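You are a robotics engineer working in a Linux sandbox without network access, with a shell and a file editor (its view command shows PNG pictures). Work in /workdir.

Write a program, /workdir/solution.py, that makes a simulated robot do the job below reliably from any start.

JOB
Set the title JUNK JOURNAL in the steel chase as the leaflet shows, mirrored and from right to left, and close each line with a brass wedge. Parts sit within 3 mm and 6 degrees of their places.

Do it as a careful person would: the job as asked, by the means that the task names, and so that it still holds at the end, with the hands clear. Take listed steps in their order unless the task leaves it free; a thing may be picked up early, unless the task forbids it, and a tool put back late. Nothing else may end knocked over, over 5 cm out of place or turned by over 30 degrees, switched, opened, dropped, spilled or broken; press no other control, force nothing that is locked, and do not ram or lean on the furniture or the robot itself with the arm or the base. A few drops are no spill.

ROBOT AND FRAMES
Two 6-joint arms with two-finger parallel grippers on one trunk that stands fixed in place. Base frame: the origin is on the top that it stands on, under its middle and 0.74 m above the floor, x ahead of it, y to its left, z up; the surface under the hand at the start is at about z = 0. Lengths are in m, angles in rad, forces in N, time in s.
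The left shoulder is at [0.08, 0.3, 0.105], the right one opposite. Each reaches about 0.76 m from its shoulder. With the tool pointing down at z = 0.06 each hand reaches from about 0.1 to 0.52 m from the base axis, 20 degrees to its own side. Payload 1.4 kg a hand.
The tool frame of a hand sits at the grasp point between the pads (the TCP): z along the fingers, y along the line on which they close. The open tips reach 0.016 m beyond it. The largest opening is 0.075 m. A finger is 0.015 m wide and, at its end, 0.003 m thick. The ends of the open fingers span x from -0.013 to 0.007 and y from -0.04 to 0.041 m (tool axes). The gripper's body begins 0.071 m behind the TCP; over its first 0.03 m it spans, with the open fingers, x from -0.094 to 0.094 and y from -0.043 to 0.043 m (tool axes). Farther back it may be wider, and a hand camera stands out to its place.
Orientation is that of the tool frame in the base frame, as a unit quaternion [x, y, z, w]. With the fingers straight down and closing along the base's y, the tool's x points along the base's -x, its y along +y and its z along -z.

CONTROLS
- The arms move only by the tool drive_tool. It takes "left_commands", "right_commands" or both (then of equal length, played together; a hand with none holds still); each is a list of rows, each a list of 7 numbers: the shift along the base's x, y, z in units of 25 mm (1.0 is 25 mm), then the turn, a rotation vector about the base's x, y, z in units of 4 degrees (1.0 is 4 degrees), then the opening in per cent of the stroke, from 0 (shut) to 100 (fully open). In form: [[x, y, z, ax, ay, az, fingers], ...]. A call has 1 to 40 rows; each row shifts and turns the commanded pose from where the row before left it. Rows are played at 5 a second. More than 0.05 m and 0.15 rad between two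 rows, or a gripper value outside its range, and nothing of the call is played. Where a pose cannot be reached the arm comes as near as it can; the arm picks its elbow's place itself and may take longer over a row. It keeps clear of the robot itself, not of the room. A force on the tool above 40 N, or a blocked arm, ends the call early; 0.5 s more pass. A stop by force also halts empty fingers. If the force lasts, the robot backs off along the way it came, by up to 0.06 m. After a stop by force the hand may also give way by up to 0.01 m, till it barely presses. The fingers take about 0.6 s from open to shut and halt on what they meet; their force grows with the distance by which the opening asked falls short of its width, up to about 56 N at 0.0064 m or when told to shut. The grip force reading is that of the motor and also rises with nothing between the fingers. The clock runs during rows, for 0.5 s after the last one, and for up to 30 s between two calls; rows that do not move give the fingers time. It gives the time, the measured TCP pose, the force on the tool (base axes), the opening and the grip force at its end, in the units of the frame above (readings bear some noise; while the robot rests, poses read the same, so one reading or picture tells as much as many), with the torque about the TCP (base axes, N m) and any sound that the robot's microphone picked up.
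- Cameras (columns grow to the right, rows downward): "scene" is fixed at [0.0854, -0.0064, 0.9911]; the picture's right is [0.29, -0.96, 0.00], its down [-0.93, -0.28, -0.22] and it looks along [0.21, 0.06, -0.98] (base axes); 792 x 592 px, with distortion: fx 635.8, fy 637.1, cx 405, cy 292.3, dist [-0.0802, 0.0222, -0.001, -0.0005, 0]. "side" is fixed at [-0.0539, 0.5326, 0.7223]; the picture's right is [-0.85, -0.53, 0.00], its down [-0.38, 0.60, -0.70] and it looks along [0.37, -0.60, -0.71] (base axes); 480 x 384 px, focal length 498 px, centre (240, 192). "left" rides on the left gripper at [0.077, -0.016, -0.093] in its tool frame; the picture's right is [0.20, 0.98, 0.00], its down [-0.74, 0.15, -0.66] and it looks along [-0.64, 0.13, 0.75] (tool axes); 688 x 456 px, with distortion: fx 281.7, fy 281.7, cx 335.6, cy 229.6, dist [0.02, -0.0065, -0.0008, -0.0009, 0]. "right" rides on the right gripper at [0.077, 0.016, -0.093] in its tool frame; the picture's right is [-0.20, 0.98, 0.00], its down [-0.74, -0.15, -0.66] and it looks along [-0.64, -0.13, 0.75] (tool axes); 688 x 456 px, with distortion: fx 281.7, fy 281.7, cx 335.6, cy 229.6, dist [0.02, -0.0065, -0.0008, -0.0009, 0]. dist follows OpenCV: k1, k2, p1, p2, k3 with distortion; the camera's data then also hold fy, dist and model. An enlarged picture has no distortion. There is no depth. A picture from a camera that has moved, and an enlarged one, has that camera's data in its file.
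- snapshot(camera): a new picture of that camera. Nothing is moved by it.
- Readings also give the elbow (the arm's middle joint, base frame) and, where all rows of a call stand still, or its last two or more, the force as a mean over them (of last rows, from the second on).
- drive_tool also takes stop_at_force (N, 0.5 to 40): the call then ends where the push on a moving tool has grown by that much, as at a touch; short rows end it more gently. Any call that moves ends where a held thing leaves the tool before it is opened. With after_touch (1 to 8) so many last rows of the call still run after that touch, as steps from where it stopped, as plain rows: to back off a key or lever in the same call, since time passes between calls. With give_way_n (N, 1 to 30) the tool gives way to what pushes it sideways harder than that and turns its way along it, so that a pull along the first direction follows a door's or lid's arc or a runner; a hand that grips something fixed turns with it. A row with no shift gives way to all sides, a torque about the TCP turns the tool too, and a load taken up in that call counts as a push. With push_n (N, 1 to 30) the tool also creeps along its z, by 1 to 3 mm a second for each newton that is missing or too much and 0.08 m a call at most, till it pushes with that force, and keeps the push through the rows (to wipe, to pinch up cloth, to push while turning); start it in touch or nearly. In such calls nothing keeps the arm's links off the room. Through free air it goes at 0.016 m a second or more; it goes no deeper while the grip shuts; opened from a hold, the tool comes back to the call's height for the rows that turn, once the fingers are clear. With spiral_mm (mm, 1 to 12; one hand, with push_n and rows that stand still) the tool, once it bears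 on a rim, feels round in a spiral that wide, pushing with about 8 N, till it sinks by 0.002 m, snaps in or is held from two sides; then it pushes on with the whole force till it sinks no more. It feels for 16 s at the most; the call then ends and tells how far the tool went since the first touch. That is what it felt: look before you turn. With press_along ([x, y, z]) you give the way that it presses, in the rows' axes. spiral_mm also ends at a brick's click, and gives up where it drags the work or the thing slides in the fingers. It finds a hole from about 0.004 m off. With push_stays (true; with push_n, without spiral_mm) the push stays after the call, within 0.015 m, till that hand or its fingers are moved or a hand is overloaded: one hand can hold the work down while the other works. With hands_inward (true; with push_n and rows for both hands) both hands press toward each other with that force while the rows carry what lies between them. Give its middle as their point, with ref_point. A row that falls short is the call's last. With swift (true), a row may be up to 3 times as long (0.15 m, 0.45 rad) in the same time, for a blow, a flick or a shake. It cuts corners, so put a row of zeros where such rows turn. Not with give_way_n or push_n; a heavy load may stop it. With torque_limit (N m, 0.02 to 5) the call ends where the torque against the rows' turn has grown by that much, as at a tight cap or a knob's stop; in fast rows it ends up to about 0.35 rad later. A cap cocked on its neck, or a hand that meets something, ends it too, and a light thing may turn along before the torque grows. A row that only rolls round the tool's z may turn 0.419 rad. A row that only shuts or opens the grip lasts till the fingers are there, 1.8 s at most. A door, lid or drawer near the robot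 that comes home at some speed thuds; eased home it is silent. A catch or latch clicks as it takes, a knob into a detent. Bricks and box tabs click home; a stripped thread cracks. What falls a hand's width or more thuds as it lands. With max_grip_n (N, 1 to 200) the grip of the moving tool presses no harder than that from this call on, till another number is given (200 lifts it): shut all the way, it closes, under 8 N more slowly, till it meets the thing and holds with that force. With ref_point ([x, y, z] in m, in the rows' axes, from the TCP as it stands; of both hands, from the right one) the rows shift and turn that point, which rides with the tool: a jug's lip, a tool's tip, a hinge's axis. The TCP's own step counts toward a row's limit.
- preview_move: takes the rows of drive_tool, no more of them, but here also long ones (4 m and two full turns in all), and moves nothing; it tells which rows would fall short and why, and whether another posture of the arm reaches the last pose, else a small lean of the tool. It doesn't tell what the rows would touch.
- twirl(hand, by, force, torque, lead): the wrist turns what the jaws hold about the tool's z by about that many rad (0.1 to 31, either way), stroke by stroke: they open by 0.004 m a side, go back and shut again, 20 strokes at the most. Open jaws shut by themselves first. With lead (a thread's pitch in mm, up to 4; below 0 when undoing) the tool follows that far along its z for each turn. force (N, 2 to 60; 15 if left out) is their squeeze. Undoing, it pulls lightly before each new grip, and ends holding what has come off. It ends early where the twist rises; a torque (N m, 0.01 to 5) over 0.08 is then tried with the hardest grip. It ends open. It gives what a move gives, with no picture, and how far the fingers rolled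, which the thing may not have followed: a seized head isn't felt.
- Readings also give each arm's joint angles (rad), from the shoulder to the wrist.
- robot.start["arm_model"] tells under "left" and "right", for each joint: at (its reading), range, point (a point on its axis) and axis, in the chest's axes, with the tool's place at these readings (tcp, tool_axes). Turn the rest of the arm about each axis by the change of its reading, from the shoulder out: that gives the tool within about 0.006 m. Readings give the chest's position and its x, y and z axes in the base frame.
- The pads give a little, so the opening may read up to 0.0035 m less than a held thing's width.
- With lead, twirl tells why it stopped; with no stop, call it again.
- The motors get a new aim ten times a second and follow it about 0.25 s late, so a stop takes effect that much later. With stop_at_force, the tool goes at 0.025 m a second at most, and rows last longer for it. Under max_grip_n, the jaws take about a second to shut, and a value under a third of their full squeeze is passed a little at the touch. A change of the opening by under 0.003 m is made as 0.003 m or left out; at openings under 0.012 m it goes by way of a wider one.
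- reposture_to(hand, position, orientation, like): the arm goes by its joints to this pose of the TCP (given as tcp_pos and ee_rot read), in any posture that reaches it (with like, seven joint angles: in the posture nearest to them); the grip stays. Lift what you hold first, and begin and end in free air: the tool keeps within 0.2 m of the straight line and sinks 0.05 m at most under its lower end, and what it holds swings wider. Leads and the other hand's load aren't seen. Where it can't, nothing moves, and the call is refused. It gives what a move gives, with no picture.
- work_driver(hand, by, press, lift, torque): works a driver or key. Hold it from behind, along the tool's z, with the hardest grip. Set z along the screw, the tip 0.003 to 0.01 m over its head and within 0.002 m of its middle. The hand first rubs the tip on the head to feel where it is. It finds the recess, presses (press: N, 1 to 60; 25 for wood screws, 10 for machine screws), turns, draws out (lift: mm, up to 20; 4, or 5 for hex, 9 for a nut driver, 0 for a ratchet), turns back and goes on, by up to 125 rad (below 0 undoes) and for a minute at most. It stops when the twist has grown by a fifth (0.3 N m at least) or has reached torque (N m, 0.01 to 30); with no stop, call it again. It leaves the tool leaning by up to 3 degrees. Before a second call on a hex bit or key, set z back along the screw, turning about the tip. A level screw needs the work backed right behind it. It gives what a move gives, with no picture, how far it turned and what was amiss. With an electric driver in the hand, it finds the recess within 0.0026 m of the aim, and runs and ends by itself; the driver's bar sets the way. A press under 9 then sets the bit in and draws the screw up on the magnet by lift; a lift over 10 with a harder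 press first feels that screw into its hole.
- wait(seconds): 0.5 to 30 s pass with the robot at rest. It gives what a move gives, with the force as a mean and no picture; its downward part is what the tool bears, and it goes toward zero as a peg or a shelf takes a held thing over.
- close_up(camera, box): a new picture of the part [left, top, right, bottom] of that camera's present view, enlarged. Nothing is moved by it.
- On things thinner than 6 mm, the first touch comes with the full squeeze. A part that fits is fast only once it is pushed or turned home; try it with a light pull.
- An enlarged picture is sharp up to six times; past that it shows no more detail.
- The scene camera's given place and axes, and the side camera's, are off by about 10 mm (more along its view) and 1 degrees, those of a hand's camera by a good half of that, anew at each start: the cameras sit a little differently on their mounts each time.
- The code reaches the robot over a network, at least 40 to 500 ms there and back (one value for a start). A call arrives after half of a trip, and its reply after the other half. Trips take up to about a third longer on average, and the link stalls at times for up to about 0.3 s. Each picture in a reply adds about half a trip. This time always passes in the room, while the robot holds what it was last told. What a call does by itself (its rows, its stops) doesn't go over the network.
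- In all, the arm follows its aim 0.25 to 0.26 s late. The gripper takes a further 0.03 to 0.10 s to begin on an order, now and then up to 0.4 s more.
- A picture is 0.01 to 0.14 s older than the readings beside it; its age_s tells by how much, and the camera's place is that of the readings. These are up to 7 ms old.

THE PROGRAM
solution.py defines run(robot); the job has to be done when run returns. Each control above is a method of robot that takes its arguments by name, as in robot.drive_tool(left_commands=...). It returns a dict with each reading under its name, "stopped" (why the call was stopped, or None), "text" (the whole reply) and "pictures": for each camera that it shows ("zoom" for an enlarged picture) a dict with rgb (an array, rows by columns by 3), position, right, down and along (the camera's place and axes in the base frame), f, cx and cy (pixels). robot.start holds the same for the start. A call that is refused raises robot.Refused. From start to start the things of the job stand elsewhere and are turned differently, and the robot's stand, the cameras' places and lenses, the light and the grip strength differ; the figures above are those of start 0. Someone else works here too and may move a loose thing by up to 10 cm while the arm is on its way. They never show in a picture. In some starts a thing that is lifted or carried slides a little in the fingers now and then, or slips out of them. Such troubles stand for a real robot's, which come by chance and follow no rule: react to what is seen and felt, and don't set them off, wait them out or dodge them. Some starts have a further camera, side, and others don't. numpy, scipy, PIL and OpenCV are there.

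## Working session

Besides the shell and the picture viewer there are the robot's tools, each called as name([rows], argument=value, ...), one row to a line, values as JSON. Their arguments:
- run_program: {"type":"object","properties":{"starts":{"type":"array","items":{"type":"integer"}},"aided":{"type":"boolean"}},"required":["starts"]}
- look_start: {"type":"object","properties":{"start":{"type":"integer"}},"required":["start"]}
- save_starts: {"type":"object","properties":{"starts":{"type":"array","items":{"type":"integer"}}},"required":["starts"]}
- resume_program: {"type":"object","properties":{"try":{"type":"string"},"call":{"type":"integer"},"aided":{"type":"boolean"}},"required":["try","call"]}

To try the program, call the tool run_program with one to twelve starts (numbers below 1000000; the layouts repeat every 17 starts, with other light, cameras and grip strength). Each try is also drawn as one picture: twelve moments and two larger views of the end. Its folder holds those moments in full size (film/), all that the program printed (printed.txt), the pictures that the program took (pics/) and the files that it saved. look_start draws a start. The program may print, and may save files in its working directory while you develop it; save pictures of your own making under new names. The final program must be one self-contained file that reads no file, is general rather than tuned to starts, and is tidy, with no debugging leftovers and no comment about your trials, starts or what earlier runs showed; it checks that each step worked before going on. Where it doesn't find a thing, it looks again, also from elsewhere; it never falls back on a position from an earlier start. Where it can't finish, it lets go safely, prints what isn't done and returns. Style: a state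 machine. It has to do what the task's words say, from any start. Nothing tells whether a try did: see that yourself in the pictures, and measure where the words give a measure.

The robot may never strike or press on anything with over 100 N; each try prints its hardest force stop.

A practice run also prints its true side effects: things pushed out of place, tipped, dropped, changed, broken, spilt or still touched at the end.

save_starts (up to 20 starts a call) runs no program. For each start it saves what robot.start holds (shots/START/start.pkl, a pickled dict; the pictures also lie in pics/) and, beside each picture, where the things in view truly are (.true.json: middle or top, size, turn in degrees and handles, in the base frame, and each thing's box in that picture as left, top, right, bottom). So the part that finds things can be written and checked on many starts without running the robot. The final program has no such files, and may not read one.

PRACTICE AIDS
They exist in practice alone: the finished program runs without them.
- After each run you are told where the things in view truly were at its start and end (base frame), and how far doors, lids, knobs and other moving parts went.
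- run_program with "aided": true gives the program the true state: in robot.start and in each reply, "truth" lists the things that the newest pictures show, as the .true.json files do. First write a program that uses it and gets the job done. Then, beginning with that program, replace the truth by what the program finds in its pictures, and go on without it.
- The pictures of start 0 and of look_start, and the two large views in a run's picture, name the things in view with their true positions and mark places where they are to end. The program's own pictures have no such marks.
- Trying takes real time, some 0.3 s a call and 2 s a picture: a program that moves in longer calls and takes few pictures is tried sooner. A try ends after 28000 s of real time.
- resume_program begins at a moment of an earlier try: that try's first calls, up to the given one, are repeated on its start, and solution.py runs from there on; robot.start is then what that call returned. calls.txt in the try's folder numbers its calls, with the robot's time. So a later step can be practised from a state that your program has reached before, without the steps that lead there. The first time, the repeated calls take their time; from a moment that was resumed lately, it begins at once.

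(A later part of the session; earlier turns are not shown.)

```bash
cd /workdir && cat src/60_plan.py src/65_bench.py
```

```text
# ---------------------------------------------------------------- planning

HAND_DOWN = pose(turn=Y * np.pi)
HALF_TURN = pose(turn=Z * np.pi)
GRASP_DEPTH = 11.5 * MM
LEAFLET_SLOPE = 0.6
# The turns that lay a part on its foot, on each of its four sides, and on its face.
RESTS = [pose(turn=turn * np.pi / 2) for turn in (0 * X, X, -X, Y, -Y, 2 * Y)]

# `hold` is the tool's pose in the part's frame, and `start` the part's pose that it is meant for.
Plan = namedtuple("Plan", "cost arm part start hold width opening goal is_final")


def resting(kind, rest):
    """A part's pose when it lies like that at the origin of a level surface, and the box around it."""
    size = SHAPES[kind].size
    box = np.abs(rest[:3, :3]) @ size
    return pose(Z * box[2] / 2) @ rest @ pose(-Z * size[2] / 2), box


@dataclass(eq=False)
class Place:
    kind: str
    line: Line
    T: np.ndarray


@dataclass(eq=False)
class Part:
    kind: str
    T: np.ndarray

    @property
    def shape(self):
        return SHAPES[self.kind]

    @property
    def box(self):
        return self.T, self.shape.size

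    @property
    def centre(self):
        return carry(self.T, Z * BODY / 2)

    @property
    def twins(self):
        """The poses in which the part looks as it does."""
        return [self.T, self.T @ HALF_TURN] if self.kind in SYMMETRIC else [self.T]

    @property
    def rest(self):
        return int(np.argmax([rest[2, :3] @ self.T[2, :3] for rest in RESTS]))


def places_of(line):
    """The parts' places in the chase's frame: side by side, the line centred in its slot."""
    kinds, gap = line.text + WEDGE, 0.35 * MM
    edge = (sum(WIDTH[kind] + gap for kind in kinds) - gap) / 2
    for kind in kinds:
        yield Place(kind, line, pose([edge - WIDTH[kind] / 2, line.y, FLOOR]))
        edge -= WIDTH[kind] + gap


PLACES = [place for line in LINES for place in places_of(line)]


def raised(T, height):
    return pose(Z * height) @ T


def lowest(T, points):
    return carry(T, points)[:, 2].min()


def pad_below(T, level):
    """The corners of the piece of a pad that is lower than a level, for the tool pose T."""
    pad = carry(T, PAD)
    cuts = [a + (b - a) * np.clip((level - a[2]) / max(b[2] - a[2], 1e-6), 0, 0.4)
            for a, b in (pad[[1, 2]], pad[[0, 3]])]
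    return np.array([pad[0], pad[1], *cuts])


def holds_for(kind, rest):
    """Tool poses on a resting part: (hold, the width between the pads, cost, fit for the chase)."""
    lying, box = resting(kind, RESTS[rest])
    leans = range(-30, 31, 10) if rest == 0 else range(-60, 61, 10)
    depths = [GRASP_DEPTH] if rest == 0 else [GRASP_DEPTH + 4 * MM, GRASP_DEPTH - 4 * MM]
    for quarter, lean, depth in product(range(4), leans, depths):
        hold = pose(turn=Z * quarter * np.pi / 2) @ HAND_DOWN @ pose(turn=Y * lean * DEG)
        top = BODY if rest == 0 else box[2]
        hold[2, 3] = max(top - depth, 3 * MM) - lowest(hold, PAD)
        along = quarter % 2
        pad = pad_below(hold, top)[:, along]
        tip = pad[:2].mean()
        hold[along, 3] = -(tip + pad.mean()) / 2
        for_chase = rest == 0 and along == 0
        if for_chase:
            hold[0, 3] = min(hold[0, 3], box[0] / 2 - pad.max() - 1.2 * MM)
        off_centre = abs(hold[along, 3] + tip) / box[along]
        cost = (3 if rest == 0 else 0.5) * (lean * DEG) ** 2 + 4 * max(0, off_centre - 0.15)
        yield inv(lying) @ hold, box[1 - along], cost + (depth < GRASP_DEPTH), for_chase


def is_pinched(hold, shape):
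    """Whether the tips of the pads lie on a part's side."""
    tip = carry(hold, PAD[:2].mean(axis=0) - 2 * MM * Z)
    return np.all(np.abs(tip - Z * BODY / 2) < shape.size / 2 + 3 * MM)


def distance_to_box(points, T, size):
    """How far points lie beside a box; those above it count as far away."""
    local = carry(inv(T), points) - Z * size[2] / 2
    beside = np.abs(local) - size / 2
    distance = norm(np.maximum(beside, 0), axis=1) + np.minimum(beside.max(axis=1), 0)
    top = carry(T, Z * size[2] / 2)[2] + np.abs(T[2, :3]) @ size / 2
    return np.min(distance[points[:, 2] < top + 1 * MM], initial=1)


class Planner:
    """Chooses grasps and paths that keep the hands off the leaflets, the posts and other things."""
    FAR_EDGE = 0.47

    def __init__(self, arms):
        self.arms = arms
        self.posts = [(np.zeros(2), 0.055, 0.07), (np.zeros(2), 0.03, 0.3)]
        self.posts += [(arm.chain.points[0, :2], 0.058, 0.17) for arm in arms]
        self.bulk = np.vstack([HAND_BODY, *both_fingers(FINGER_ROOT, 40 * MM)])

    def room(self, arm, T, far_edge):
        """The hand's least distance from the leaflets and posts, and the way that leads off them."""
        wrist = carry(T, arm.chain.wrist_in_tool)
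        outward = unit((wrist - arm.chain.points[0]) * [1, 1, 0])
        points = np.vstack([carry(T, np.r_[self.bulk, PAD]), wrist + 0.09 * outward - 0.03 * Z])
        gaps = [(np.min(far_edge + LEAFLET_SLOPE * points[:, 2] - points[:, 0]), -X)]
        for centre, radius, height in self.posts:
            away = points[points[:, 2] < height, :2] - centre
            if len(away):
                gaps.append((norm(away, axis=1).min() - radius, np.r_[unit(T[:2, 3] - centre), 0]))
        return min(gaps, key=lambda gap: gap[0])

    def above(self, T):
        """The tool pose over T from which it is safe to travel with a part in the hand."""
        return raised(T, max(0, TRAVEL_HEIGHT - lowest(T, np.r_[self.bulk, PAD])))

    def cost(self, arm, T, is_at_thing=True):
        """How awkward a tool pose is; infinite if it can't be taken. No leaflet stands where a thing lies."""
        if lowest(T, self.bulk) < 28 * MM or lowest(T, PAD) < 2 * MM:
            return np.inf
        postures = [arm.solve(T), arm.solve(self.above(T))]
        if any(joints is None for joints in postures):
            return np.inf
        slack = min(min(arm.chain.slack(joints), arm.chain.bend(joints) / 2 - 0.17) for joints in postures)
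        gap, _ = self.room(arm, T, max(self.FAR_EDGE, is_at_thing * (T[0, 3] + 0.035)))
        if slack < 0.05 or gap < -8 * MM:
            return np.inf
        return 6 * max(0, 0.15 - slack) + 100 * max(0, 15 * MM - gap)

    def can_set(self, arm, shape, goal, hold):
        """Whether a part that is held like that can be set at its goal, clear of the rim and its neighbour."""
        overhang = pad_below(hold, BODY)[:, 0].max() - shape.size[0] / 2
        return overhang < 3.5 * MM and lowest(hold, PAD) > RIM - FLOOR - MM and arm.solve(goal @ hold) is not None

    def opening_for(self, T, width, boxes):
        """The widest opening with which the fingers come down beside other things, and its cost."""
        pad = pad_below(T, lowest(T, PAD) + 15 * MM)
        outline = carry(inv(T), np.vstack([trace(pad, 3 * MM)[0], pad]))
        boxes = [box for box in boxes if norm(box[0][:2, 3] - T[:2, 3]) < 0.14 + norm(box[1]) / 2]
        if any(distance_to_box(carry(T, self.bulk) - 8 * MM * Z, *box) < 0.03 for box in boxes):
            return width, np.inf
        for play in (8 * MM, 6 * MM, 4 * MM, 2.5 * MM):
            fingers = np.vstack([np.vstack(both_fingers(outline + Y * thick, width + 2 * play))
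                                 for thick in (0, 5 * MM)])
            gap = min((distance_to_box(carry(T, fingers), *box) for box in boxes), default=1)
            if gap > play / 2:
                break
        return width + 2 * play, 50 * (8 * MM - play) + 600 * max(0, 1 * MM - gap)

    def plans(self, part, goal, boxes, spots, is_due):
        """Ways to bring a part to its goal, or else to a spot from which it is easier to do."""
        picks = []
        for arm, start in product(self.arms, part.twins):
            for hold, width, cost, for_chase in holds_for(part.kind, Part(part.kind, start).rest):
                cost += self.cost(arm, start @ hold) + 0.02 * norm(six_of(inv(start) @ goal)[3:])
                if cost < np.inf:
                    opening, squeeze = self.opening_for(start @ hold, width, boxes)
                    picks.append(Plan(cost + squeeze, arm, part, start, hold, width, opening, goal, for_chase))
        plans = [pick._replace(cost=pick.cost + self.cost(pick.arm, goal @ pick.hold))
                 for pick in picks if pick.is_final and is_due]
        if min((plan.cost for plan in plans), default=np.inf) > 2.5:
            plans += self.detours(part, picks, goal, spots)
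        return [plan for plan in plans if plan.cost < np.inf]

    def detours(self, part, picks, goal, spots):
        """Plans that put the part down again: turned, nearer to an arm, or tipped toward upright."""
        puts = sorted(((cost + self.cost(arm, goal @ hold), arm, hold) for arm in self.arms
                       for hold, _, cost, for_chase in holds_for(part.kind, 0) if for_chase),
                      key=lambda put: put[0])[:4]
        for rest in RESTS[1:5] if part.rest == 5 else RESTS[:1]:
            lying, _ = resting(part.kind, rest)
            able = sorted((pick for pick in picks if lowest(lying @ pick.hold, self.bulk) > 28 * MM),
                          key=lambda pick: pick.cost)[:8]
            for spot, yaw in product(spots, np.arange(12) * 30 * DEG):
                stop = pose(spot, Z * yaw) @ lying
                onward = 2.5 + 2 * (norm(spot - part.T[:3, 3]) + norm(spot - goal[:3, 3]))
                if part.rest < 5:
                    onward += min(cost + self.cost(arm, stop @ hold) for cost, arm, hold in puts)
                for pick in able if onward < np.inf else ():
                    yield pick._replace(cost=pick.cost + onward + self.cost(pick.arm, stop @ pick.hold),
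                                        goal=stop, is_final=False)

    def viewpoints(self, arm, point, count):
        """Up to `count` tool poses from which the hand's camera sees a point, from all round it."""
        found = []
        for yaw in np.arange(12) * 30 * DEG:
            options = []
            for lean, distance in product((0, 15, -15, 30, 45), (0.11, 0.15, 0.2, 0.27)):
                T = pose(point, Z * yaw) @ HAND_DOWN @ pose(turn=Y * lean * DEG) @ pose(-Z * distance)
                if lowest(T, np.r_[self.bulk, PAD]) > TRAVEL_HEIGHT + 20 * MM:
                    options.append((self.cost(arm, T, False) + 10 * distance + abs(lean) * DEG, T))
            cost, T = min(options, key=lambda option: option[0])
            if cost < 3.6:
                found.append(T)
        found.sort(key=lambda T: arm.solve(T)[5])
        return [found[k] for k in np.unique(np.linspace(0, len(found) - 1, count).round().astype(int)) if found]

    def route(self, arm, T):
        """Waypoints from where the arm is to T, bent around whatever the plain way would come near."""
        path = arm.ramp(arm.joints, arm.reach(T), 20 * MM)
        waypoints = []
        for k, joints in enumerate(path[:-1]):
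            between = arm.chain.forward(joints + arm.calibration.offsets(arm.side))
            gap, way = self.room(arm, between, self.FAR_EDGE)
            freedom = min(k + 1, len(path) - 1 - k) * 25 * MM
            bent = arm.solve(self.above(pose(way * np.clip(15 * MM - gap, 0, freedom)) @ between))
            waypoints.append(joints if bent is None else bent)
        waypoints.append(path[-1])
        return waypoints



# ---------------------------------------------------------------- what lies on the bench

SURE = 0.72
LIKELY = 0.6
# How far a fit may stray from its guess: along, then about, the shape's own axes.
ON_TABLE = [5 * MM, 5 * MM, 6 * MM, 2 * DEG, 2 * DEG, 6 * DEG]
IN_SLOT = [3 * MM, 1 * MM, 0.03 * MM, 0.1 * DEG, 0.1 * DEG, 3 * DEG]
ANYHOW = [8 * MM] * 3 + [8 * DEG] * 3


def is_within(error, *limits):
    """Whether an error of position and turn keeps to limits in millimetres and degrees."""
    return all(abs(value) < limit * scale for value, limit, scale in zip(error, limits, [MM] * 3 + [DEG] * 3))


def identify(view, point):
    """The part that stands upright near a point, or None."""
    guesses = [(SHAPES[kind], pose(point * [1, 1, 0], Z * yaw * DEG))
               for kind in WIDTH for yaw in range(0, 180 if kind in SYMMETRIC else 360, 10)]
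    matches = [refine(view, shape, T, ON_TABLE) for _, shape, T in search(view, guesses, 14 * MM)[:8]]
    matches = [match for match in matches if match.support > SURE and match.seen > 0.5]
    return max(matches, key=lambda match: match.support + 0.2 * (match.shape.kind != WEDGE), default=None)


def evidence(view, match):
    """The length of confirmed edge less that of unconfirmed edge, in model points."""
    return (2 * match.support - 1) * len(view.edges_of(match.shape, match.T).points)


def find_box(view, point, kinds):
    """The best fit of a part that lies or leans in any way near a point."""
    turns = [pose(turn=Z * yaw * DEG) @ pose(turn=X * tilt * DEG) @ pose(turn=axis * np.pi / 2)
             for axis in (0 * X, Y, Z) for tilt in range(0, 360, 15) for yaw in range(0, 180, 12)]
    guesses = [(SHAPES[kind], pose(point) @ turn @ pose(-Z * BODY / 2)) for kind in kinds for turn in turns]
    matches = [refine(view, shape, T, ANYHOW) for _, shape, T in search(view, guesses, 16 * MM, pose(point))[:25]]
    return max(matches, key=lambda match: evidence(view, match))


def readings_of(views, box, kinds):
    """The ways in which a part can fill a box, each fitted to every view; the best confirmed first."""
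    readings = []
    for kind, rest, quarter in product(kinds, RESTS, range(4)):
        T = box.T @ pose(Z * BODY / 2, Z * quarter * np.pi / 2) @ rest @ pose(-Z * BODY / 2)
        plane = pose(carry(T, Z * BODY / 2))
        readings.append([locate(view, [(SHAPES[kind], T)], 6 * MM, ANYHOW, plane=plane) for view in views])
    return sorted(readings, key=lambda matches: -sum(map(evidence, views, matches)))


class Bench:
    """The chase, the parts that are seated in it (in its frame), the loose parts, and other things."""

    def __init__(self):
        self.chase = np.eye(4)
        self.seated = {}
        self.loose = []
        self.clutter = []

    @property
    def empty(self):
        return [place for place in PLACES if place not in self.seated]

    @property
    def missing(self):
        return Counter(place.kind for place in self.empty) - Counter(part.kind for part in self.loose)

    def boxes(self, but=None):
        """The boxes of the parts, but for one loose part or place."""
        seated = [Part(place.kind, self.chase @ T) for place, T in self.seated.items() if place is not but]
        return [part.box for part in self.loose + seated if part is not but]

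    def obstacles(self, but=None):
        return self.boxes(but) + [(self.chase @ T, size) for T, size in WALLS]

    def explains(self, point):
        return any(norm((point - carry(T, Z * BODY / 2))[:2]) < 18 * MM for T, _ in self.boxes())

    def is_on_chase(self, point):
        return np.all(np.abs(carry(inv(self.chase), point)[:2]) < CHASE_SIZE[:2] / 2)

    def is_in_slot(self, T, place):
        """Whether a part at T stands in the slot so that it only has to be slid to its place."""
        return is_within(six_of(inv(self.chase @ place.T) @ T), 10, 3, 5, 10, 10, 12)

    def unseat(self, place):
        self.loose.append(Part(place.kind, self.chase @ self.seated.pop(place)))

    def free_spots(self, part):
        """Clear places on the table, between the arms and the chase, to put a part down on."""
        things = [other.centre for other in self.loose if other is not part] + self.clutter
        grid = [np.array([x, y, 0]) for x in np.arange(0.18, 0.4, 0.035)
                for y in self.chase[1, 3] * 0.7 + np.arange(-0.21, 0.22, 0.035)]
        free = [spot for spot in [part.T[:3, 3] * [1, 1, 0], *grid]
                if all(norm((spot - thing)[:2]) > 60 * MM for thing in things)
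                and distance_to_box(spot[None], self.chase, CHASE_SIZE) > 45 * MM]
        spots = []
        for spot in sorted(free, key=lambda spot: norm(spot - part.centre) + abs(spot[0] - 0.24)):
            if all(norm(spot - other) > 0.08 for other in spots):
                spots.append(spot)
        return spots[:7]

    def fit_chase(self, view, more_boxes=()):
        """Corrects the chase's pose by a close-up."""
        view.blockers = [*self.boxes(), *more_boxes]
        match = refine(view, CHASE, self.chase, [1.5 * MM] * 3 + [0.3 * DEG] * 3)
        if match.support > 0.5:
            self.chase = match.T
        return match.support > 0.5

    def fit_seated(self, view, place):
        """The pose in the chase at which a close-up shows a place's part standing, or None."""
        view.blockers = self.obstacles(place)
        guesses = turns_of(SHAPES[place.kind], self.chase @ place.T, (-4, 0, 4))
        match = locate(view, guesses, 9 * MM, IN_SLOT, tries=2)
        return inv(self.chase) @ match.T if match.support > LIKELY and match.seen > 0.35 else None
```

```bash
cd /workdir && cat src/70_job.py
```

```text
# ---------------------------------------------------------------- the job

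PARKS = (1.5, 1.05, 1.9)
ASIDE = 4 * MM
PATIENCE = 14
UNSLIPPED = [0.07 * MM, 0.3 * MM, 0.07 * MM, 0.1 * DEG, 0.2 * DEG, 0.1 * DEG]
SLIPPED = [3 * MM, 0.1 * MM, 5 * MM, 0.1 * DEG, 30 * DEG, 0.1 * DEG]


class Setback(Exception):
    """A step didn't work; the state machine goes on with the state that is named."""

    def __init__(self, reason, state):
        super().__init__(reason)
        self.state = state


def sits_well(T, place):
    return is_within(six_of(inv(place.T) @ T), 2.1, 2, 1, 1, 1, 4.5)


class Typesetter:
    """The state machine. Each state is a method that returns the next state."""

    def __init__(self, robot):
        self.robot = robot
        self.calibration = Calibration()
        self.arms = [Arm(robot, side, self.calibration) for side in SIDES]
        self.cameras = [Camera(robot, name) for name in ("scene", "side") if name in robot.start["pictures"]]
        self.planner = Planner(self.arms)
        self.bench = Bench()
        self.plan = None
        self.held, self.held_support = None, 0
        self.misfits = 0
        self.leads, self.examined = [], []
        self.lost_at = None
        self.setbacks = Counter()

    def run(self):
        state = self.find_chase
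        try:
            while state and self.setbacks[self.place] < PATIENCE:
                try:
                    state = state()
                except (Setback, Interrupted, self.robot.Refused) as trouble:
                    print(f"{state.__name__}: {trouble}")
                    self.setbacks[self.place] += 1
                    state = trouble.state if isinstance(trouble, Setback) else self.recover
        finally:
            self.finish()

    @property
    def place(self):
        """The first place that is still empty."""
        return next(iter(self.bench.empty), None)

    @property
    def in_hand(self):
        """The held part's box, as a list that may be empty."""
        return [] if self.held is None else [(self.arm.tool @ self.held, self.plan.part.shape.size)]

    # Moves that several states share

    def nearest_arm(self, point):
        return min(self.arms, key=lambda arm: norm(arm.chain.points[0] - point))

    def travel(self, arm, T, opening=None):
        clear = self.planner.above(arm.tool)
        if clear[2, 3] > arm.tool[2, 3] + 10 * MM:
            outward = unit((clear[:3, 3] - arm.chain.points[0]) * [1, 1, 0])
            lifts = (pose(outward * shift * MM) @ clear for shift in (0, -10, 10, -25, 25))
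            arm.move(next((lift for lift in lifts if arm.solve(lift) is not None), clear))
        arm.grip = opening or arm.grip
        arm.play(self.planner.route(arm, T))

    def park(self, arm, angle=PARKS[0]):
        swivel = arm.chain.points[0] * [1, 1, 0]
        T = pose(swivel, Z * np.sign(swivel[1]) * angle) @ pose([0.24, 0, 0.13]) @ HAND_DOWN
        if norm(arm.tool[:3, 3] - T[:3, 3]) > 0.04:
            self.travel(arm, T)

    def take_turn(self, arm):
        """Gives the room over the table to one arm."""
        for other in self.arms:
            if other is not arm:
                self.park(other)
        self.arm = arm

    def tour(self, arm, point, count):
        """Takes the open hand to viewpoints all round a point, and yields at each."""
        self.take_turn(arm)
        viewpoints = self.planner.viewpoints(arm, point, count)
        if viewpoints and norm(arm.solve(viewpoints[-1]) - arm.joints) < norm(arm.solve(viewpoints[0]) - arm.joints):
            viewpoints.reverse()
        for T in viewpoints:
            self.travel(arm, T)
            if arm.grip < FULL_OPENING:
                arm.set_grip(FULL_OPENING)
            yield

    def steer(self, *aims):
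        """Glides the held part through poses in the chase's frame. Returns the pose that it is seen in."""
        bench = self.bench
        self.arm.settle(*(bench.chase @ aim @ inv(self.held) for aim in aims), is_free=aims[-1][2, 3] > RIM)
        view, match = self.look_at_held()
        if match.support < 0.5 * self.held_support and match.seen > 0.3:
            raise Setback("the part has shifted in the fingers", self.recover)
        if not bench.fit_chase(view, self.in_hand):
            raise Setback("the chase isn't where it was seen", self.recover)
        return inv(bench.chase) @ self.arm.tool @ self.held

    def aim(self, back, z):
        """The held part's place, or a pose `back` from its neighbour as far as the slot allows."""
        place = self.place
        x = place.T[0, 3] - 0.2 * MM
        last = (WIDTH[place.kind] / 2 - place.line.half_length + 1.2 * MM) if z < RIM + 5 * MM else -1
        return pose([max(x - back, min(x, last)), place.line.y, z])

    def let_go(self):
        """Opens the fingers and lifts them off. Returns the part's pose."""
        arm = self.arm
        T, self.held = arm.tool @ self.held, None
        arm.set_grip(arm.opening + 9 * MM)
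        arm.move(raised(arm.tool, 25 * MM), stride=5 * MM)
        return T

    # Looks that several states share

    def sight_chase(self):
        """Finds the chase with the working hand's camera and learns from it."""
        arm, bench = self.arm, self.bench
        bench.chase = self.calibration.chase
        view = arm.look(blockers=bench.boxes() + self.in_hand)
        spread = [10 * MM] * 3 + [3 * DEG] * 3
        match = refine(view, CHASE, bench.chase, spread if not arm.is_calibrated else np.divide(spread, 4))
        for enough, turns, radius in ((0.85, range(-8, 9, 2), 50 * MM), (LIKELY, range(0, 360, 3), 0.15)):
            if merit_of(match) < enough:
                found = locate(view, turns_of(CHASE, bench.chase, turns), radius, spread)
                match = found if merit_of(found) > merit_of(match) + 0.05 else match
        if merit_of(match) < LIKELY:
            return False
        seen = inv(arm.camera) @ match.T
        if not arm.learn_from_chase(match.T):
            self.calibration.put_chase(match.T, 10 * MM)
        bench.chase = arm.camera @ seen
        return True

    def sight_part(self, part, radius, half=32 * MM):
        """Finds a loose part near where it is expected."""
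        view = self.arm.look(part.centre, half, self.bench.obstacles(part))
        spread = ON_TABLE if tilt_of(part.T) < 6 * DEG else ANYHOW
        match = locate(view, turns_of(part.shape, part.T, range(-10, 11, 5)), radius, spread,
                       plane=pose(part.centre))
        if merit_of(match) < LIKELY:
            self.bench.loose.remove(part)
            self.lost_at = part.centre
            raise Setback(f"{part.kind} isn't where it was seen", self.survey)
        part.T = match.T

    def look_at_held(self):
        """A close-up of the held part, and its fit there if it sits in the fingers as it did."""
        tool = self.arm.tool
        view = self.arm.look(carry(tool @ self.held, Z * BODY / 2), 50 * MM, self.bench.obstacles())
        return view, refine(view, HeldShape(self.plan.part.shape, self.held), tool, UNSLIPPED)

    def measure_slip(self):
        """Between the pads the part lies in shadow, so a slip counts only if the picture is plain about it."""
        (view, match), tool = self.look_at_held(), self.arm.tool
        if match.support < 0.55:
            guesses = [(match.shape, tool @ pose(Z * depth * MM, Y * turn * DEG))
                       for turn in range(-45, 46, 5) for depth in (0, 6)]
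            across = pose(tool[:3, 3] - view.eye) @ view.T
            slips = [refine(view, shape, T, SLIPPED, tool) for _, shape, T in search(view, guesses, 8 * MM, across)[:6]]
            slips = [slip for slip in slips if is_pinched(inv(slip.T @ self.held) @ tool, slip.shape.shape)
                     and slip.support > match.support + 0.2]
            match = max([match, *slips], key=partial(evidence, view))
        self.held, self.held_support = inv(tool) @ match.T @ self.held, match.support

    def align(self, camera):
        """Corrects a fixed camera's pose by where it sees the chase, unless that has been moved."""
        bench = self.bench
        view = camera.look(bench.chase[:3, 3], 0.16, bench.boxes())
        radius = 60 * MM if camera.T is camera.reported else 12 * MM
        match = locate(view, turns_of(CHASE, bench.chase, range(-4, 5, 2)), radius, [0.02] * 6)
        if merit_of(match) > SURE:
            camera.T = bench.chase @ inv(match.T) @ camera.T

    def search_with(self, camera, earlier, unknown):
        """Names the things that a fixed camera sees. Those that it can't be sure of join `unknown`."""
        bench, is_first = self.bench, self.lost_at is None
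        blobs = [point for point in blobs_in(camera.look(), bench.chase[:3, 3], 0.5) if 0.05 < point[0] < 0.62]
        for point in blobs[:30]:
            if not bench.missing or bench.explains(point) or is_near(point, bench.clutter):
                continue
            part = next((part for part in earlier if is_near(point, [part.centre])), None)
            match = None if part else identify(camera.look(point), point)
            if match and (match.shape.kind != WEDGE or is_first and point[0] < Planner.FAR_EDGE):
                part = None if bench.is_on_chase(point) else Part(match.shape.kind, upright(match.T))
            if part and not bench.explains(part.centre):
                bench.loose.append(part)
            elif not is_near(point, unknown):
                unknown.insert(0 if match else len(unknown), point)

    # States that find things

    def find_chase(self):
        guesses = [(CHASE, pose([0.38, -0.1, 0], Z * yaw * DEG)) for yaw in range(0, 360, 4)]
        for angle in PARKS:
            for arm in self.arms:
                self.park(arm, angle)
            for camera in self.cameras:
                match = locate(camera.look(), guesses, 0.45, [0.02] * 5 + [0.1], tries=4, grain=3 * MM)
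                if merit_of(match) > LIKELY:
                    self.calibration.put_chase(match.T, 25 * MM)
                    self.arm = self.nearest_arm(match.T[:3, 3])
                    return self.calibrate
        raise Setback("the chase isn't seen", self.find_chase)

    def calibrate(self):
        arm, sightings = self.arm, []
        for _ in self.tour(arm, self.calibration.chase[:3, 3], 5):
            arm.knows_fingers = arm.knows_fingers or arm.find_fingers()
            sightings.append(self.sight_chase())
        if sightings and not any(sightings):
            raise Setback("the hand's camera doesn't see the chase", self.find_chase)
        arm.is_calibrated = True
        return self.choose if self.bench.loose or self.bench.seated else self.survey

    def survey(self):
        bench, unknown = self.bench, []
        earlier, bench.loose, bench.chase = bench.loose, [], self.calibration.chase
        for angle in PARKS:
            for arm in self.arms:
                self.park(arm, angle)
            for camera in self.cameras:
                if bench.missing:
                    self.align(camera)
                    self.search_with(camera, earlier, unknown)
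            unknown = [point for point in unknown if not bench.explains(point)]
            if not bench.missing or self.lost_at is not None and is_near(self.lost_at, unknown, 0.12):
                break
        bench.loose += [part for part in earlier if part.kind in bench.missing and not bench.explains(part.centre)]
        if self.lost_at is None and not bench.missing:
            bench.clutter = unknown
        elif self.lost_at is not None:
            unknown = sorted(unknown, key=lambda point: norm(point - self.lost_at))[:2] + [self.lost_at * [1, 1, 0]]
        sweep = [bench.chase[:3, 3] * Y + [x, y, 0] for x in (0.2, 0.42) for y in (0, -0.22, 0.22)]
        self.leads = unknown[:3] + sweep
        return self.choose

    def examine(self):
        """Looks closely and from all sides at what lies at the next lead."""
        bench, arm, point = self.bench, self.arm, self.leads.pop(0)
        views, reading = [], None
        for _ in self.tour(arm, point, 4):
            if not views:
                blobs = [blob for blob in blobs_in(arm.look(), point, 0.17)
                         if not bench.explains(blob) and not is_near(blob, self.examined, 20 * MM)]
                if not blobs:
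                    continue
                point = min(blobs, key=lambda blob: norm(blob - point))
                self.examined.append(point)
            views.append(arm.look(point, 40 * MM, bench.obstacles()))
            box = reading[0] if reading else find_box(views[-1], point, bench.missing)
            if merit_of(box) < 0.5:
                break
            reading = readings_of(views, box, bench.missing)[0]
            part = Part(reading[-1].shape.kind, max(reading, key=merit_of).T)
            point = part.centre
            if part.kind != WEDGE and merit_of(reading[-1]) > SURE and unit(views[-1].eye - point) @ part.T[:3, 2] > 0.4:
                break
        if reading and max(map(merit_of, reading)) > SURE and not bench.explains(part.centre):
            bench.loose.append(part)
        return self.choose

    def inspect(self):
        """Looks at the seated parts from several sides, and takes back those that don't sit well."""
        bench = self.bench
        if not bench.seated:
            return self.survey if bench.missing else self.choose
        middle, poses, views = self.calibration.chase[:3, 3], {place: [] for place in bench.seated}, 0
        for _ in self.tour(self.nearest_arm(middle), middle, 4):
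            if self.sight_chase():
                view = self.arm.look(carry(bench.chase, Z * RIM), 85 * MM)
                views += bench.fit_chase(view)
                for place in poses:
                    T = bench.fit_seated(view, place)
                    poses[place] += [] if T is None else [six_of(T)]
        if not views:
            raise Setback("the hand's camera doesn't see the chase", self.find_chase)
        for place, found in poses.items():
            if not found:
                self.lost_at = carry(bench.chase, bench.seated.pop(place)[:3, 3])
                continue
            bench.seated[place] = nudge(np.median(found, axis=0))
            if not sits_well(bench.seated[place], place):
                bench.unseat(place)
        state = self.survey if bench.missing else self.choose
        if len(bench.seated) < len(poses):
            raise Setback("a part doesn't sit in its place", state)
        return state

    # States that move parts

    def choose(self):
        bench, place = self.bench, self.place
        if place is None:
            return None
        bench.chase = self.calibration.chase
        if bench.missing and self.leads:
            self.arm = self.nearest_arm(self.leads[0])
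            return self.examine if self.arm.is_calibrated else self.calibrate
        self.leads, self.examined = [], []
        parts = self.next_parts()
        plans = [plan for part in parts
                 for plan in self.planner.plans(part, bench.chase @ place.T, bench.obstacles(part),
                                                bench.free_spots(part), part.kind == place.kind)]
        if not plans:
            bench.loose = [part for part in bench.loose if part not in parts]
            self.setbacks[place] += 3
            raise Setback(f"no {place.kind} is in reach", self.survey)
        self.plan = min(plans, key=lambda plan: plan.cost)
        self.plan.part.T, self.misfits = self.plan.start, 0
        self.take_turn(self.plan.arm)
        return self.approach if self.arm.is_calibrated else self.calibrate

    def next_parts(self):
        """The parts to choose from: one that only needs sliding, else one that is in the way, else the next."""
        bench, place = self.bench, self.place
        right = [part for part in bench.loose if part.kind == place.kind]
        standing = [part for part in right if any(bench.is_in_slot(T, place) for T in part.twins)]
        if standing:
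            return standing
        for later in PLACES[PLACES.index(place):]:
            if later.line is place.line and later in bench.seated:
                bench.unseat(later)
        return [part for part in bench.loose if bench.is_on_chase(part.centre)] or right

    def approach(self):
        arm, plan, part = self.arm, self.plan, self.plan.part
        self.travel(arm, self.planner.above(part.T @ plan.hold), plan.opening)
        self.sight_part(part, 20 * MM, 45 * MM)
        if tilt_of(part.T) < 5 * DEG and not self.bench.is_on_chase(part.centre):
            seen = inv(arm.camera) @ part.T
            arm.learn_from_table(part.T)
            part.T = arm.camera @ seen
        if arm.solve(part.T @ plan.hold) is None:
            raise Setback(f"{part.kind} needs another grasp", self.choose)
        return self.grasp

    def grasp(self):
        arm, plan, part = self.arm, self.plan, self.plan.part
        gate = GRASP_DEPTH + 8 * MM
        arm.move(raised(part.T @ plan.hold, gate))
        if plan.opening < plan.width + 15 * MM:
            arm.settle(raised(part.T @ plan.hold, gate))
            self.sight_part(part, 6 * MM)
        for slack in (1, 1, 1.3, 2):
            arm.settle(part.T @ plan.hold)
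            self.sight_part(part, 6 * MM)
            if is_within((part.T @ plan.hold - arm.tool)[:3, 3] / slack, 1.6, 1.6, 2.2):
                break
        else:
            raise Setback(f"the fingers don't come down beside {part.kind}", self.survey)
        error = six_of(inv(arm.tool) @ part.T @ plan.hold)
        self.held, self.held_support = nudge(error * [1, 0, 1, 0, 1, 0]) @ inv(plan.hold), 0
        self.bench.loose.remove(part)
        arm.set_grip(0)
        if not -4.5 * MM < arm.opening - plan.width < 2.5 * MM:
            self.lost_at = self.let_go()[:3, 3]
            raise Setback(f"the fingers didn't close on {part.kind}", self.survey)
        if plan.is_final and self.bench.is_in_slot(part.T, self.place):
            return self.slide_home
        return self.carry if plan.is_final else self.set_down

    def carry(self):
        goal = self.calibration.chase @ pose(-X * ASIDE) @ self.place.T
        self.travel(self.arm, self.planner.above(goal @ inv(self.held)))
        if not self.sight_chase():
            raise Setback("the chase isn't seen", self.recover)
        self.measure_slip()
        return self.line_up

    def line_up(self):
        aim = self.aim(ASIDE, RIM + 3.5 * MM)
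        way = [self.aim(ASIDE, FLOOR + BODY + 8 * MM), self.aim(ASIDE, RIM + 6 * MM)]
        for slack in (1, 1, 1, 1.3, 1.3, 1.6):
            if not self.planner.can_set(self.arm, self.plan.part.shape, self.bench.chase @ aim, inv(self.held)):
                self.misfits = 9
                raise Setback("the part has slipped too far to be set", self.recover)
            error = six_of(inv(aim) @ self.steer(*way, aim))
            if is_within(error / slack, 1.0, 0.7, 3.5, 2.5, 2.5, 1.5):
                return self.lower
            if error[2] > 7 * MM:
                break
            way = []
        raise Setback("the part doesn't come in line with the slot", self.recover)

    def lower(self):
        seen = self.steer(self.aim(ASIDE, FLOOR + 2 * MM), self.aim(0, FLOOR + MM), self.aim(0, FLOOR - MM))
        if seen[2, 3] > FLOOR + 5 * MM:
            raise Setback("the part doesn't enter the slot", self.recover)
        return self.release if self.is_home(seen, 1) else self.slide_home

    def is_home(self, T, slack):
        return is_within(six_of(inv(self.aim(0, FLOOR)) @ T), slack, 1.6, 1.5 * slack, 4, 4, 4)

    def slide_home(self):
        """Leads the part by what it lags, so that it comes to rest in its place and on the floor."""
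        lead = np.zeros(3)
        for slack in (1, 1, 1.4, 1.8):
            seen = self.steer(pose(lead) @ self.aim(0, FLOOR + MM), pose(lead) @ self.aim(0, FLOOR - MM))
            if self.is_home(seen, slack):
                return self.release
            lead += np.clip(0.6 * (self.aim(0, FLOOR) - seen)[:3, 3] * [1, 0, 1], -1.5 * MM, 1.5 * MM)
        raise Setback("the part doesn't go home", self.recover)

    def release(self):
        bench, place = self.bench, self.place
        bench.seated[place] = place.T
        view = self.arm.look(carry(self.let_go(), Z * BODY / 2), 65 * MM)
        seen = bench.fit_seated(view, place) if bench.fit_chase(view) else None
        if seen is None or not sits_well(seen, place):
            return self.inspect
        bench.seated[place] = seen
        return self.choose if bench.empty else self.inspect

    def set_down(self):
        arm, goal = self.arm, self.plan.goal
        self.travel(arm, self.planner.above(goal @ inv(self.held)))
        self.measure_slip()
        arm.move(raised(goal @ inv(self.held), 5 * MM))
        arm.settle(raised(goal @ inv(self.held), -1.5 * MM), is_free=False)
        if (arm.tool @ self.held - goal)[2, 3] > 7 * MM:
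            self.bench.clutter.append(goal[:3, 3])
            raise Setback("something lies on the spot", self.recover)
        part = Part(self.plan.part.kind, self.let_go())
        self.bench.loose.append(part)
        self.sight_part(part, 8 * MM)
        return self.inspect if self.misfits else self.choose

    def recover(self):
        """Tries the chase again, or finds a spot to put the part down on, or notes where it was lost."""
        arm, plan = self.arm, self.plan
        if self.held is None:
            return self.inspect
        arm.set_grip(0)
        if arm.opening < 8 * MM:
            self.lost_at, self.held = carry(arm.tool @ self.held, Z * BODY / 2), None
            return self.inspect
        self.misfits += 1
        if plan.is_final and self.misfits < 3:
            return self.carry
        detours = self.planner.detours(plan.part, [plan._replace(cost=0, hold=inv(self.held))],
                                       self.bench.chase @ self.place.T, self.bench.free_spots(plan.part))
        put_back = plan._replace(cost=99, goal=plan.start, is_final=False)
        self.plan = min([put_back, *detours], key=lambda plan: plan.cost)
        return self.set_down

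    def finish(self):
        """Puts down what is still held, takes the hands clear, and tells what isn't done."""
        troubles = Setback, Interrupted, self.robot.Refused
        if self.held is not None:
            with suppress(*troubles):
                self.misfits = 9
                if self.recover() == self.set_down:
                    self.set_down()
        if self.held is not None:
            with suppress(*troubles):
                self.arm.move(raised(self.arm.tool, -(self.arm.tool @ self.held)[2, 3]), stop_at_force=6)
            with suppress(*troubles):
                self.let_go()
        for arm in self.arms:
            with suppress(*troubles):
                self.park(arm)
        left = [f"{place.kind} of {place.line.text}" for place in self.bench.empty]
        print("Not set: " + ", ".join(left) if left else "Both lines are set and wedged.")


def run(robot):
    Typesetter(robot).run()
```

```bash
cd /workdir && ./build.sh && python -c "import typeset" && cat build.sh && cat xerr.py
```

```text
#!/bin/bash
cd /workdir; cat src/*.py > typeset.py
import re,sys,glob,numpy as np,layout,collections
def arr(s): return np.array([float(v) for v in re.findall(r'-?\d+\.?\d*',s)])
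G=collections.defaultdict(list)
for f in sorted(glob.glob('runs/%s*/log.txt'%sys.argv[1])):
    s=int(re.search(r'start(\d+)',f).group(1));C=[x for x in layout.things(s%17) if 'chase' in x['name']][0]
    a=np.radians(C['yaw']);R=np.array([[np.cos(a),np.sin(a)],[-np.sin(a),np.cos(a)]])
    for l in open(f):
        if 'PLAN' in l:
            k=l.split()[2];h=arr(re.search(r'hold \[(.*?)\]',l).group(1))
            from scipy.spatial.transform import Rotation as Ro
            Rm=Ro.from_rotvec([0,np.pi,0]).as_matrix()@Ro.from_rotvec(np.radians(h[3:])).as_matrix()
            cam=Rm@np.array([77,0,-93.]);el=round(np.degrees(np.arctan2(cam[2],abs(cam[0])))/10)*10;key=('cam+x' if cam[0]>0 else 'cam-x',el)
        m=re.search(r'TRUE (...) \[(.*?)\] yaw (\S+) tilt (\d+)',l)
        if ' held ' in l and m: t=(m.group(1).strip()[0].upper(),arr(m.group(2)),int(m.group(4)));hd=arr(re.search(r'held \[(.*?)\]',l).group(1))
        if ' seating ' in l:
            v=arr(re.search(r'seating \[(.*?)\]',l).group(1));p=R@(t[1][:2]-C['centre'][:2])*1e3
            if t[0]==k and abs(v[4])<3 and t[2]<5 and abs(v[0]-p[0])<14: G[key].append([v[0]-p[0],v[1]-p[1],v[2]-(t[1][2]*1e3-(11.6 if k!='W' else 10.8)),hd[0],hd[2]])
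np.set_printoptions(precision=1,suppress=True)
for k in sorted(G): g=np.array(G[k]);print(k,len(g),'mean',g.mean(0),'sd',g.std(0),'xrange',g[:,0].min().round(1),g[:,0].max().round(1))
```

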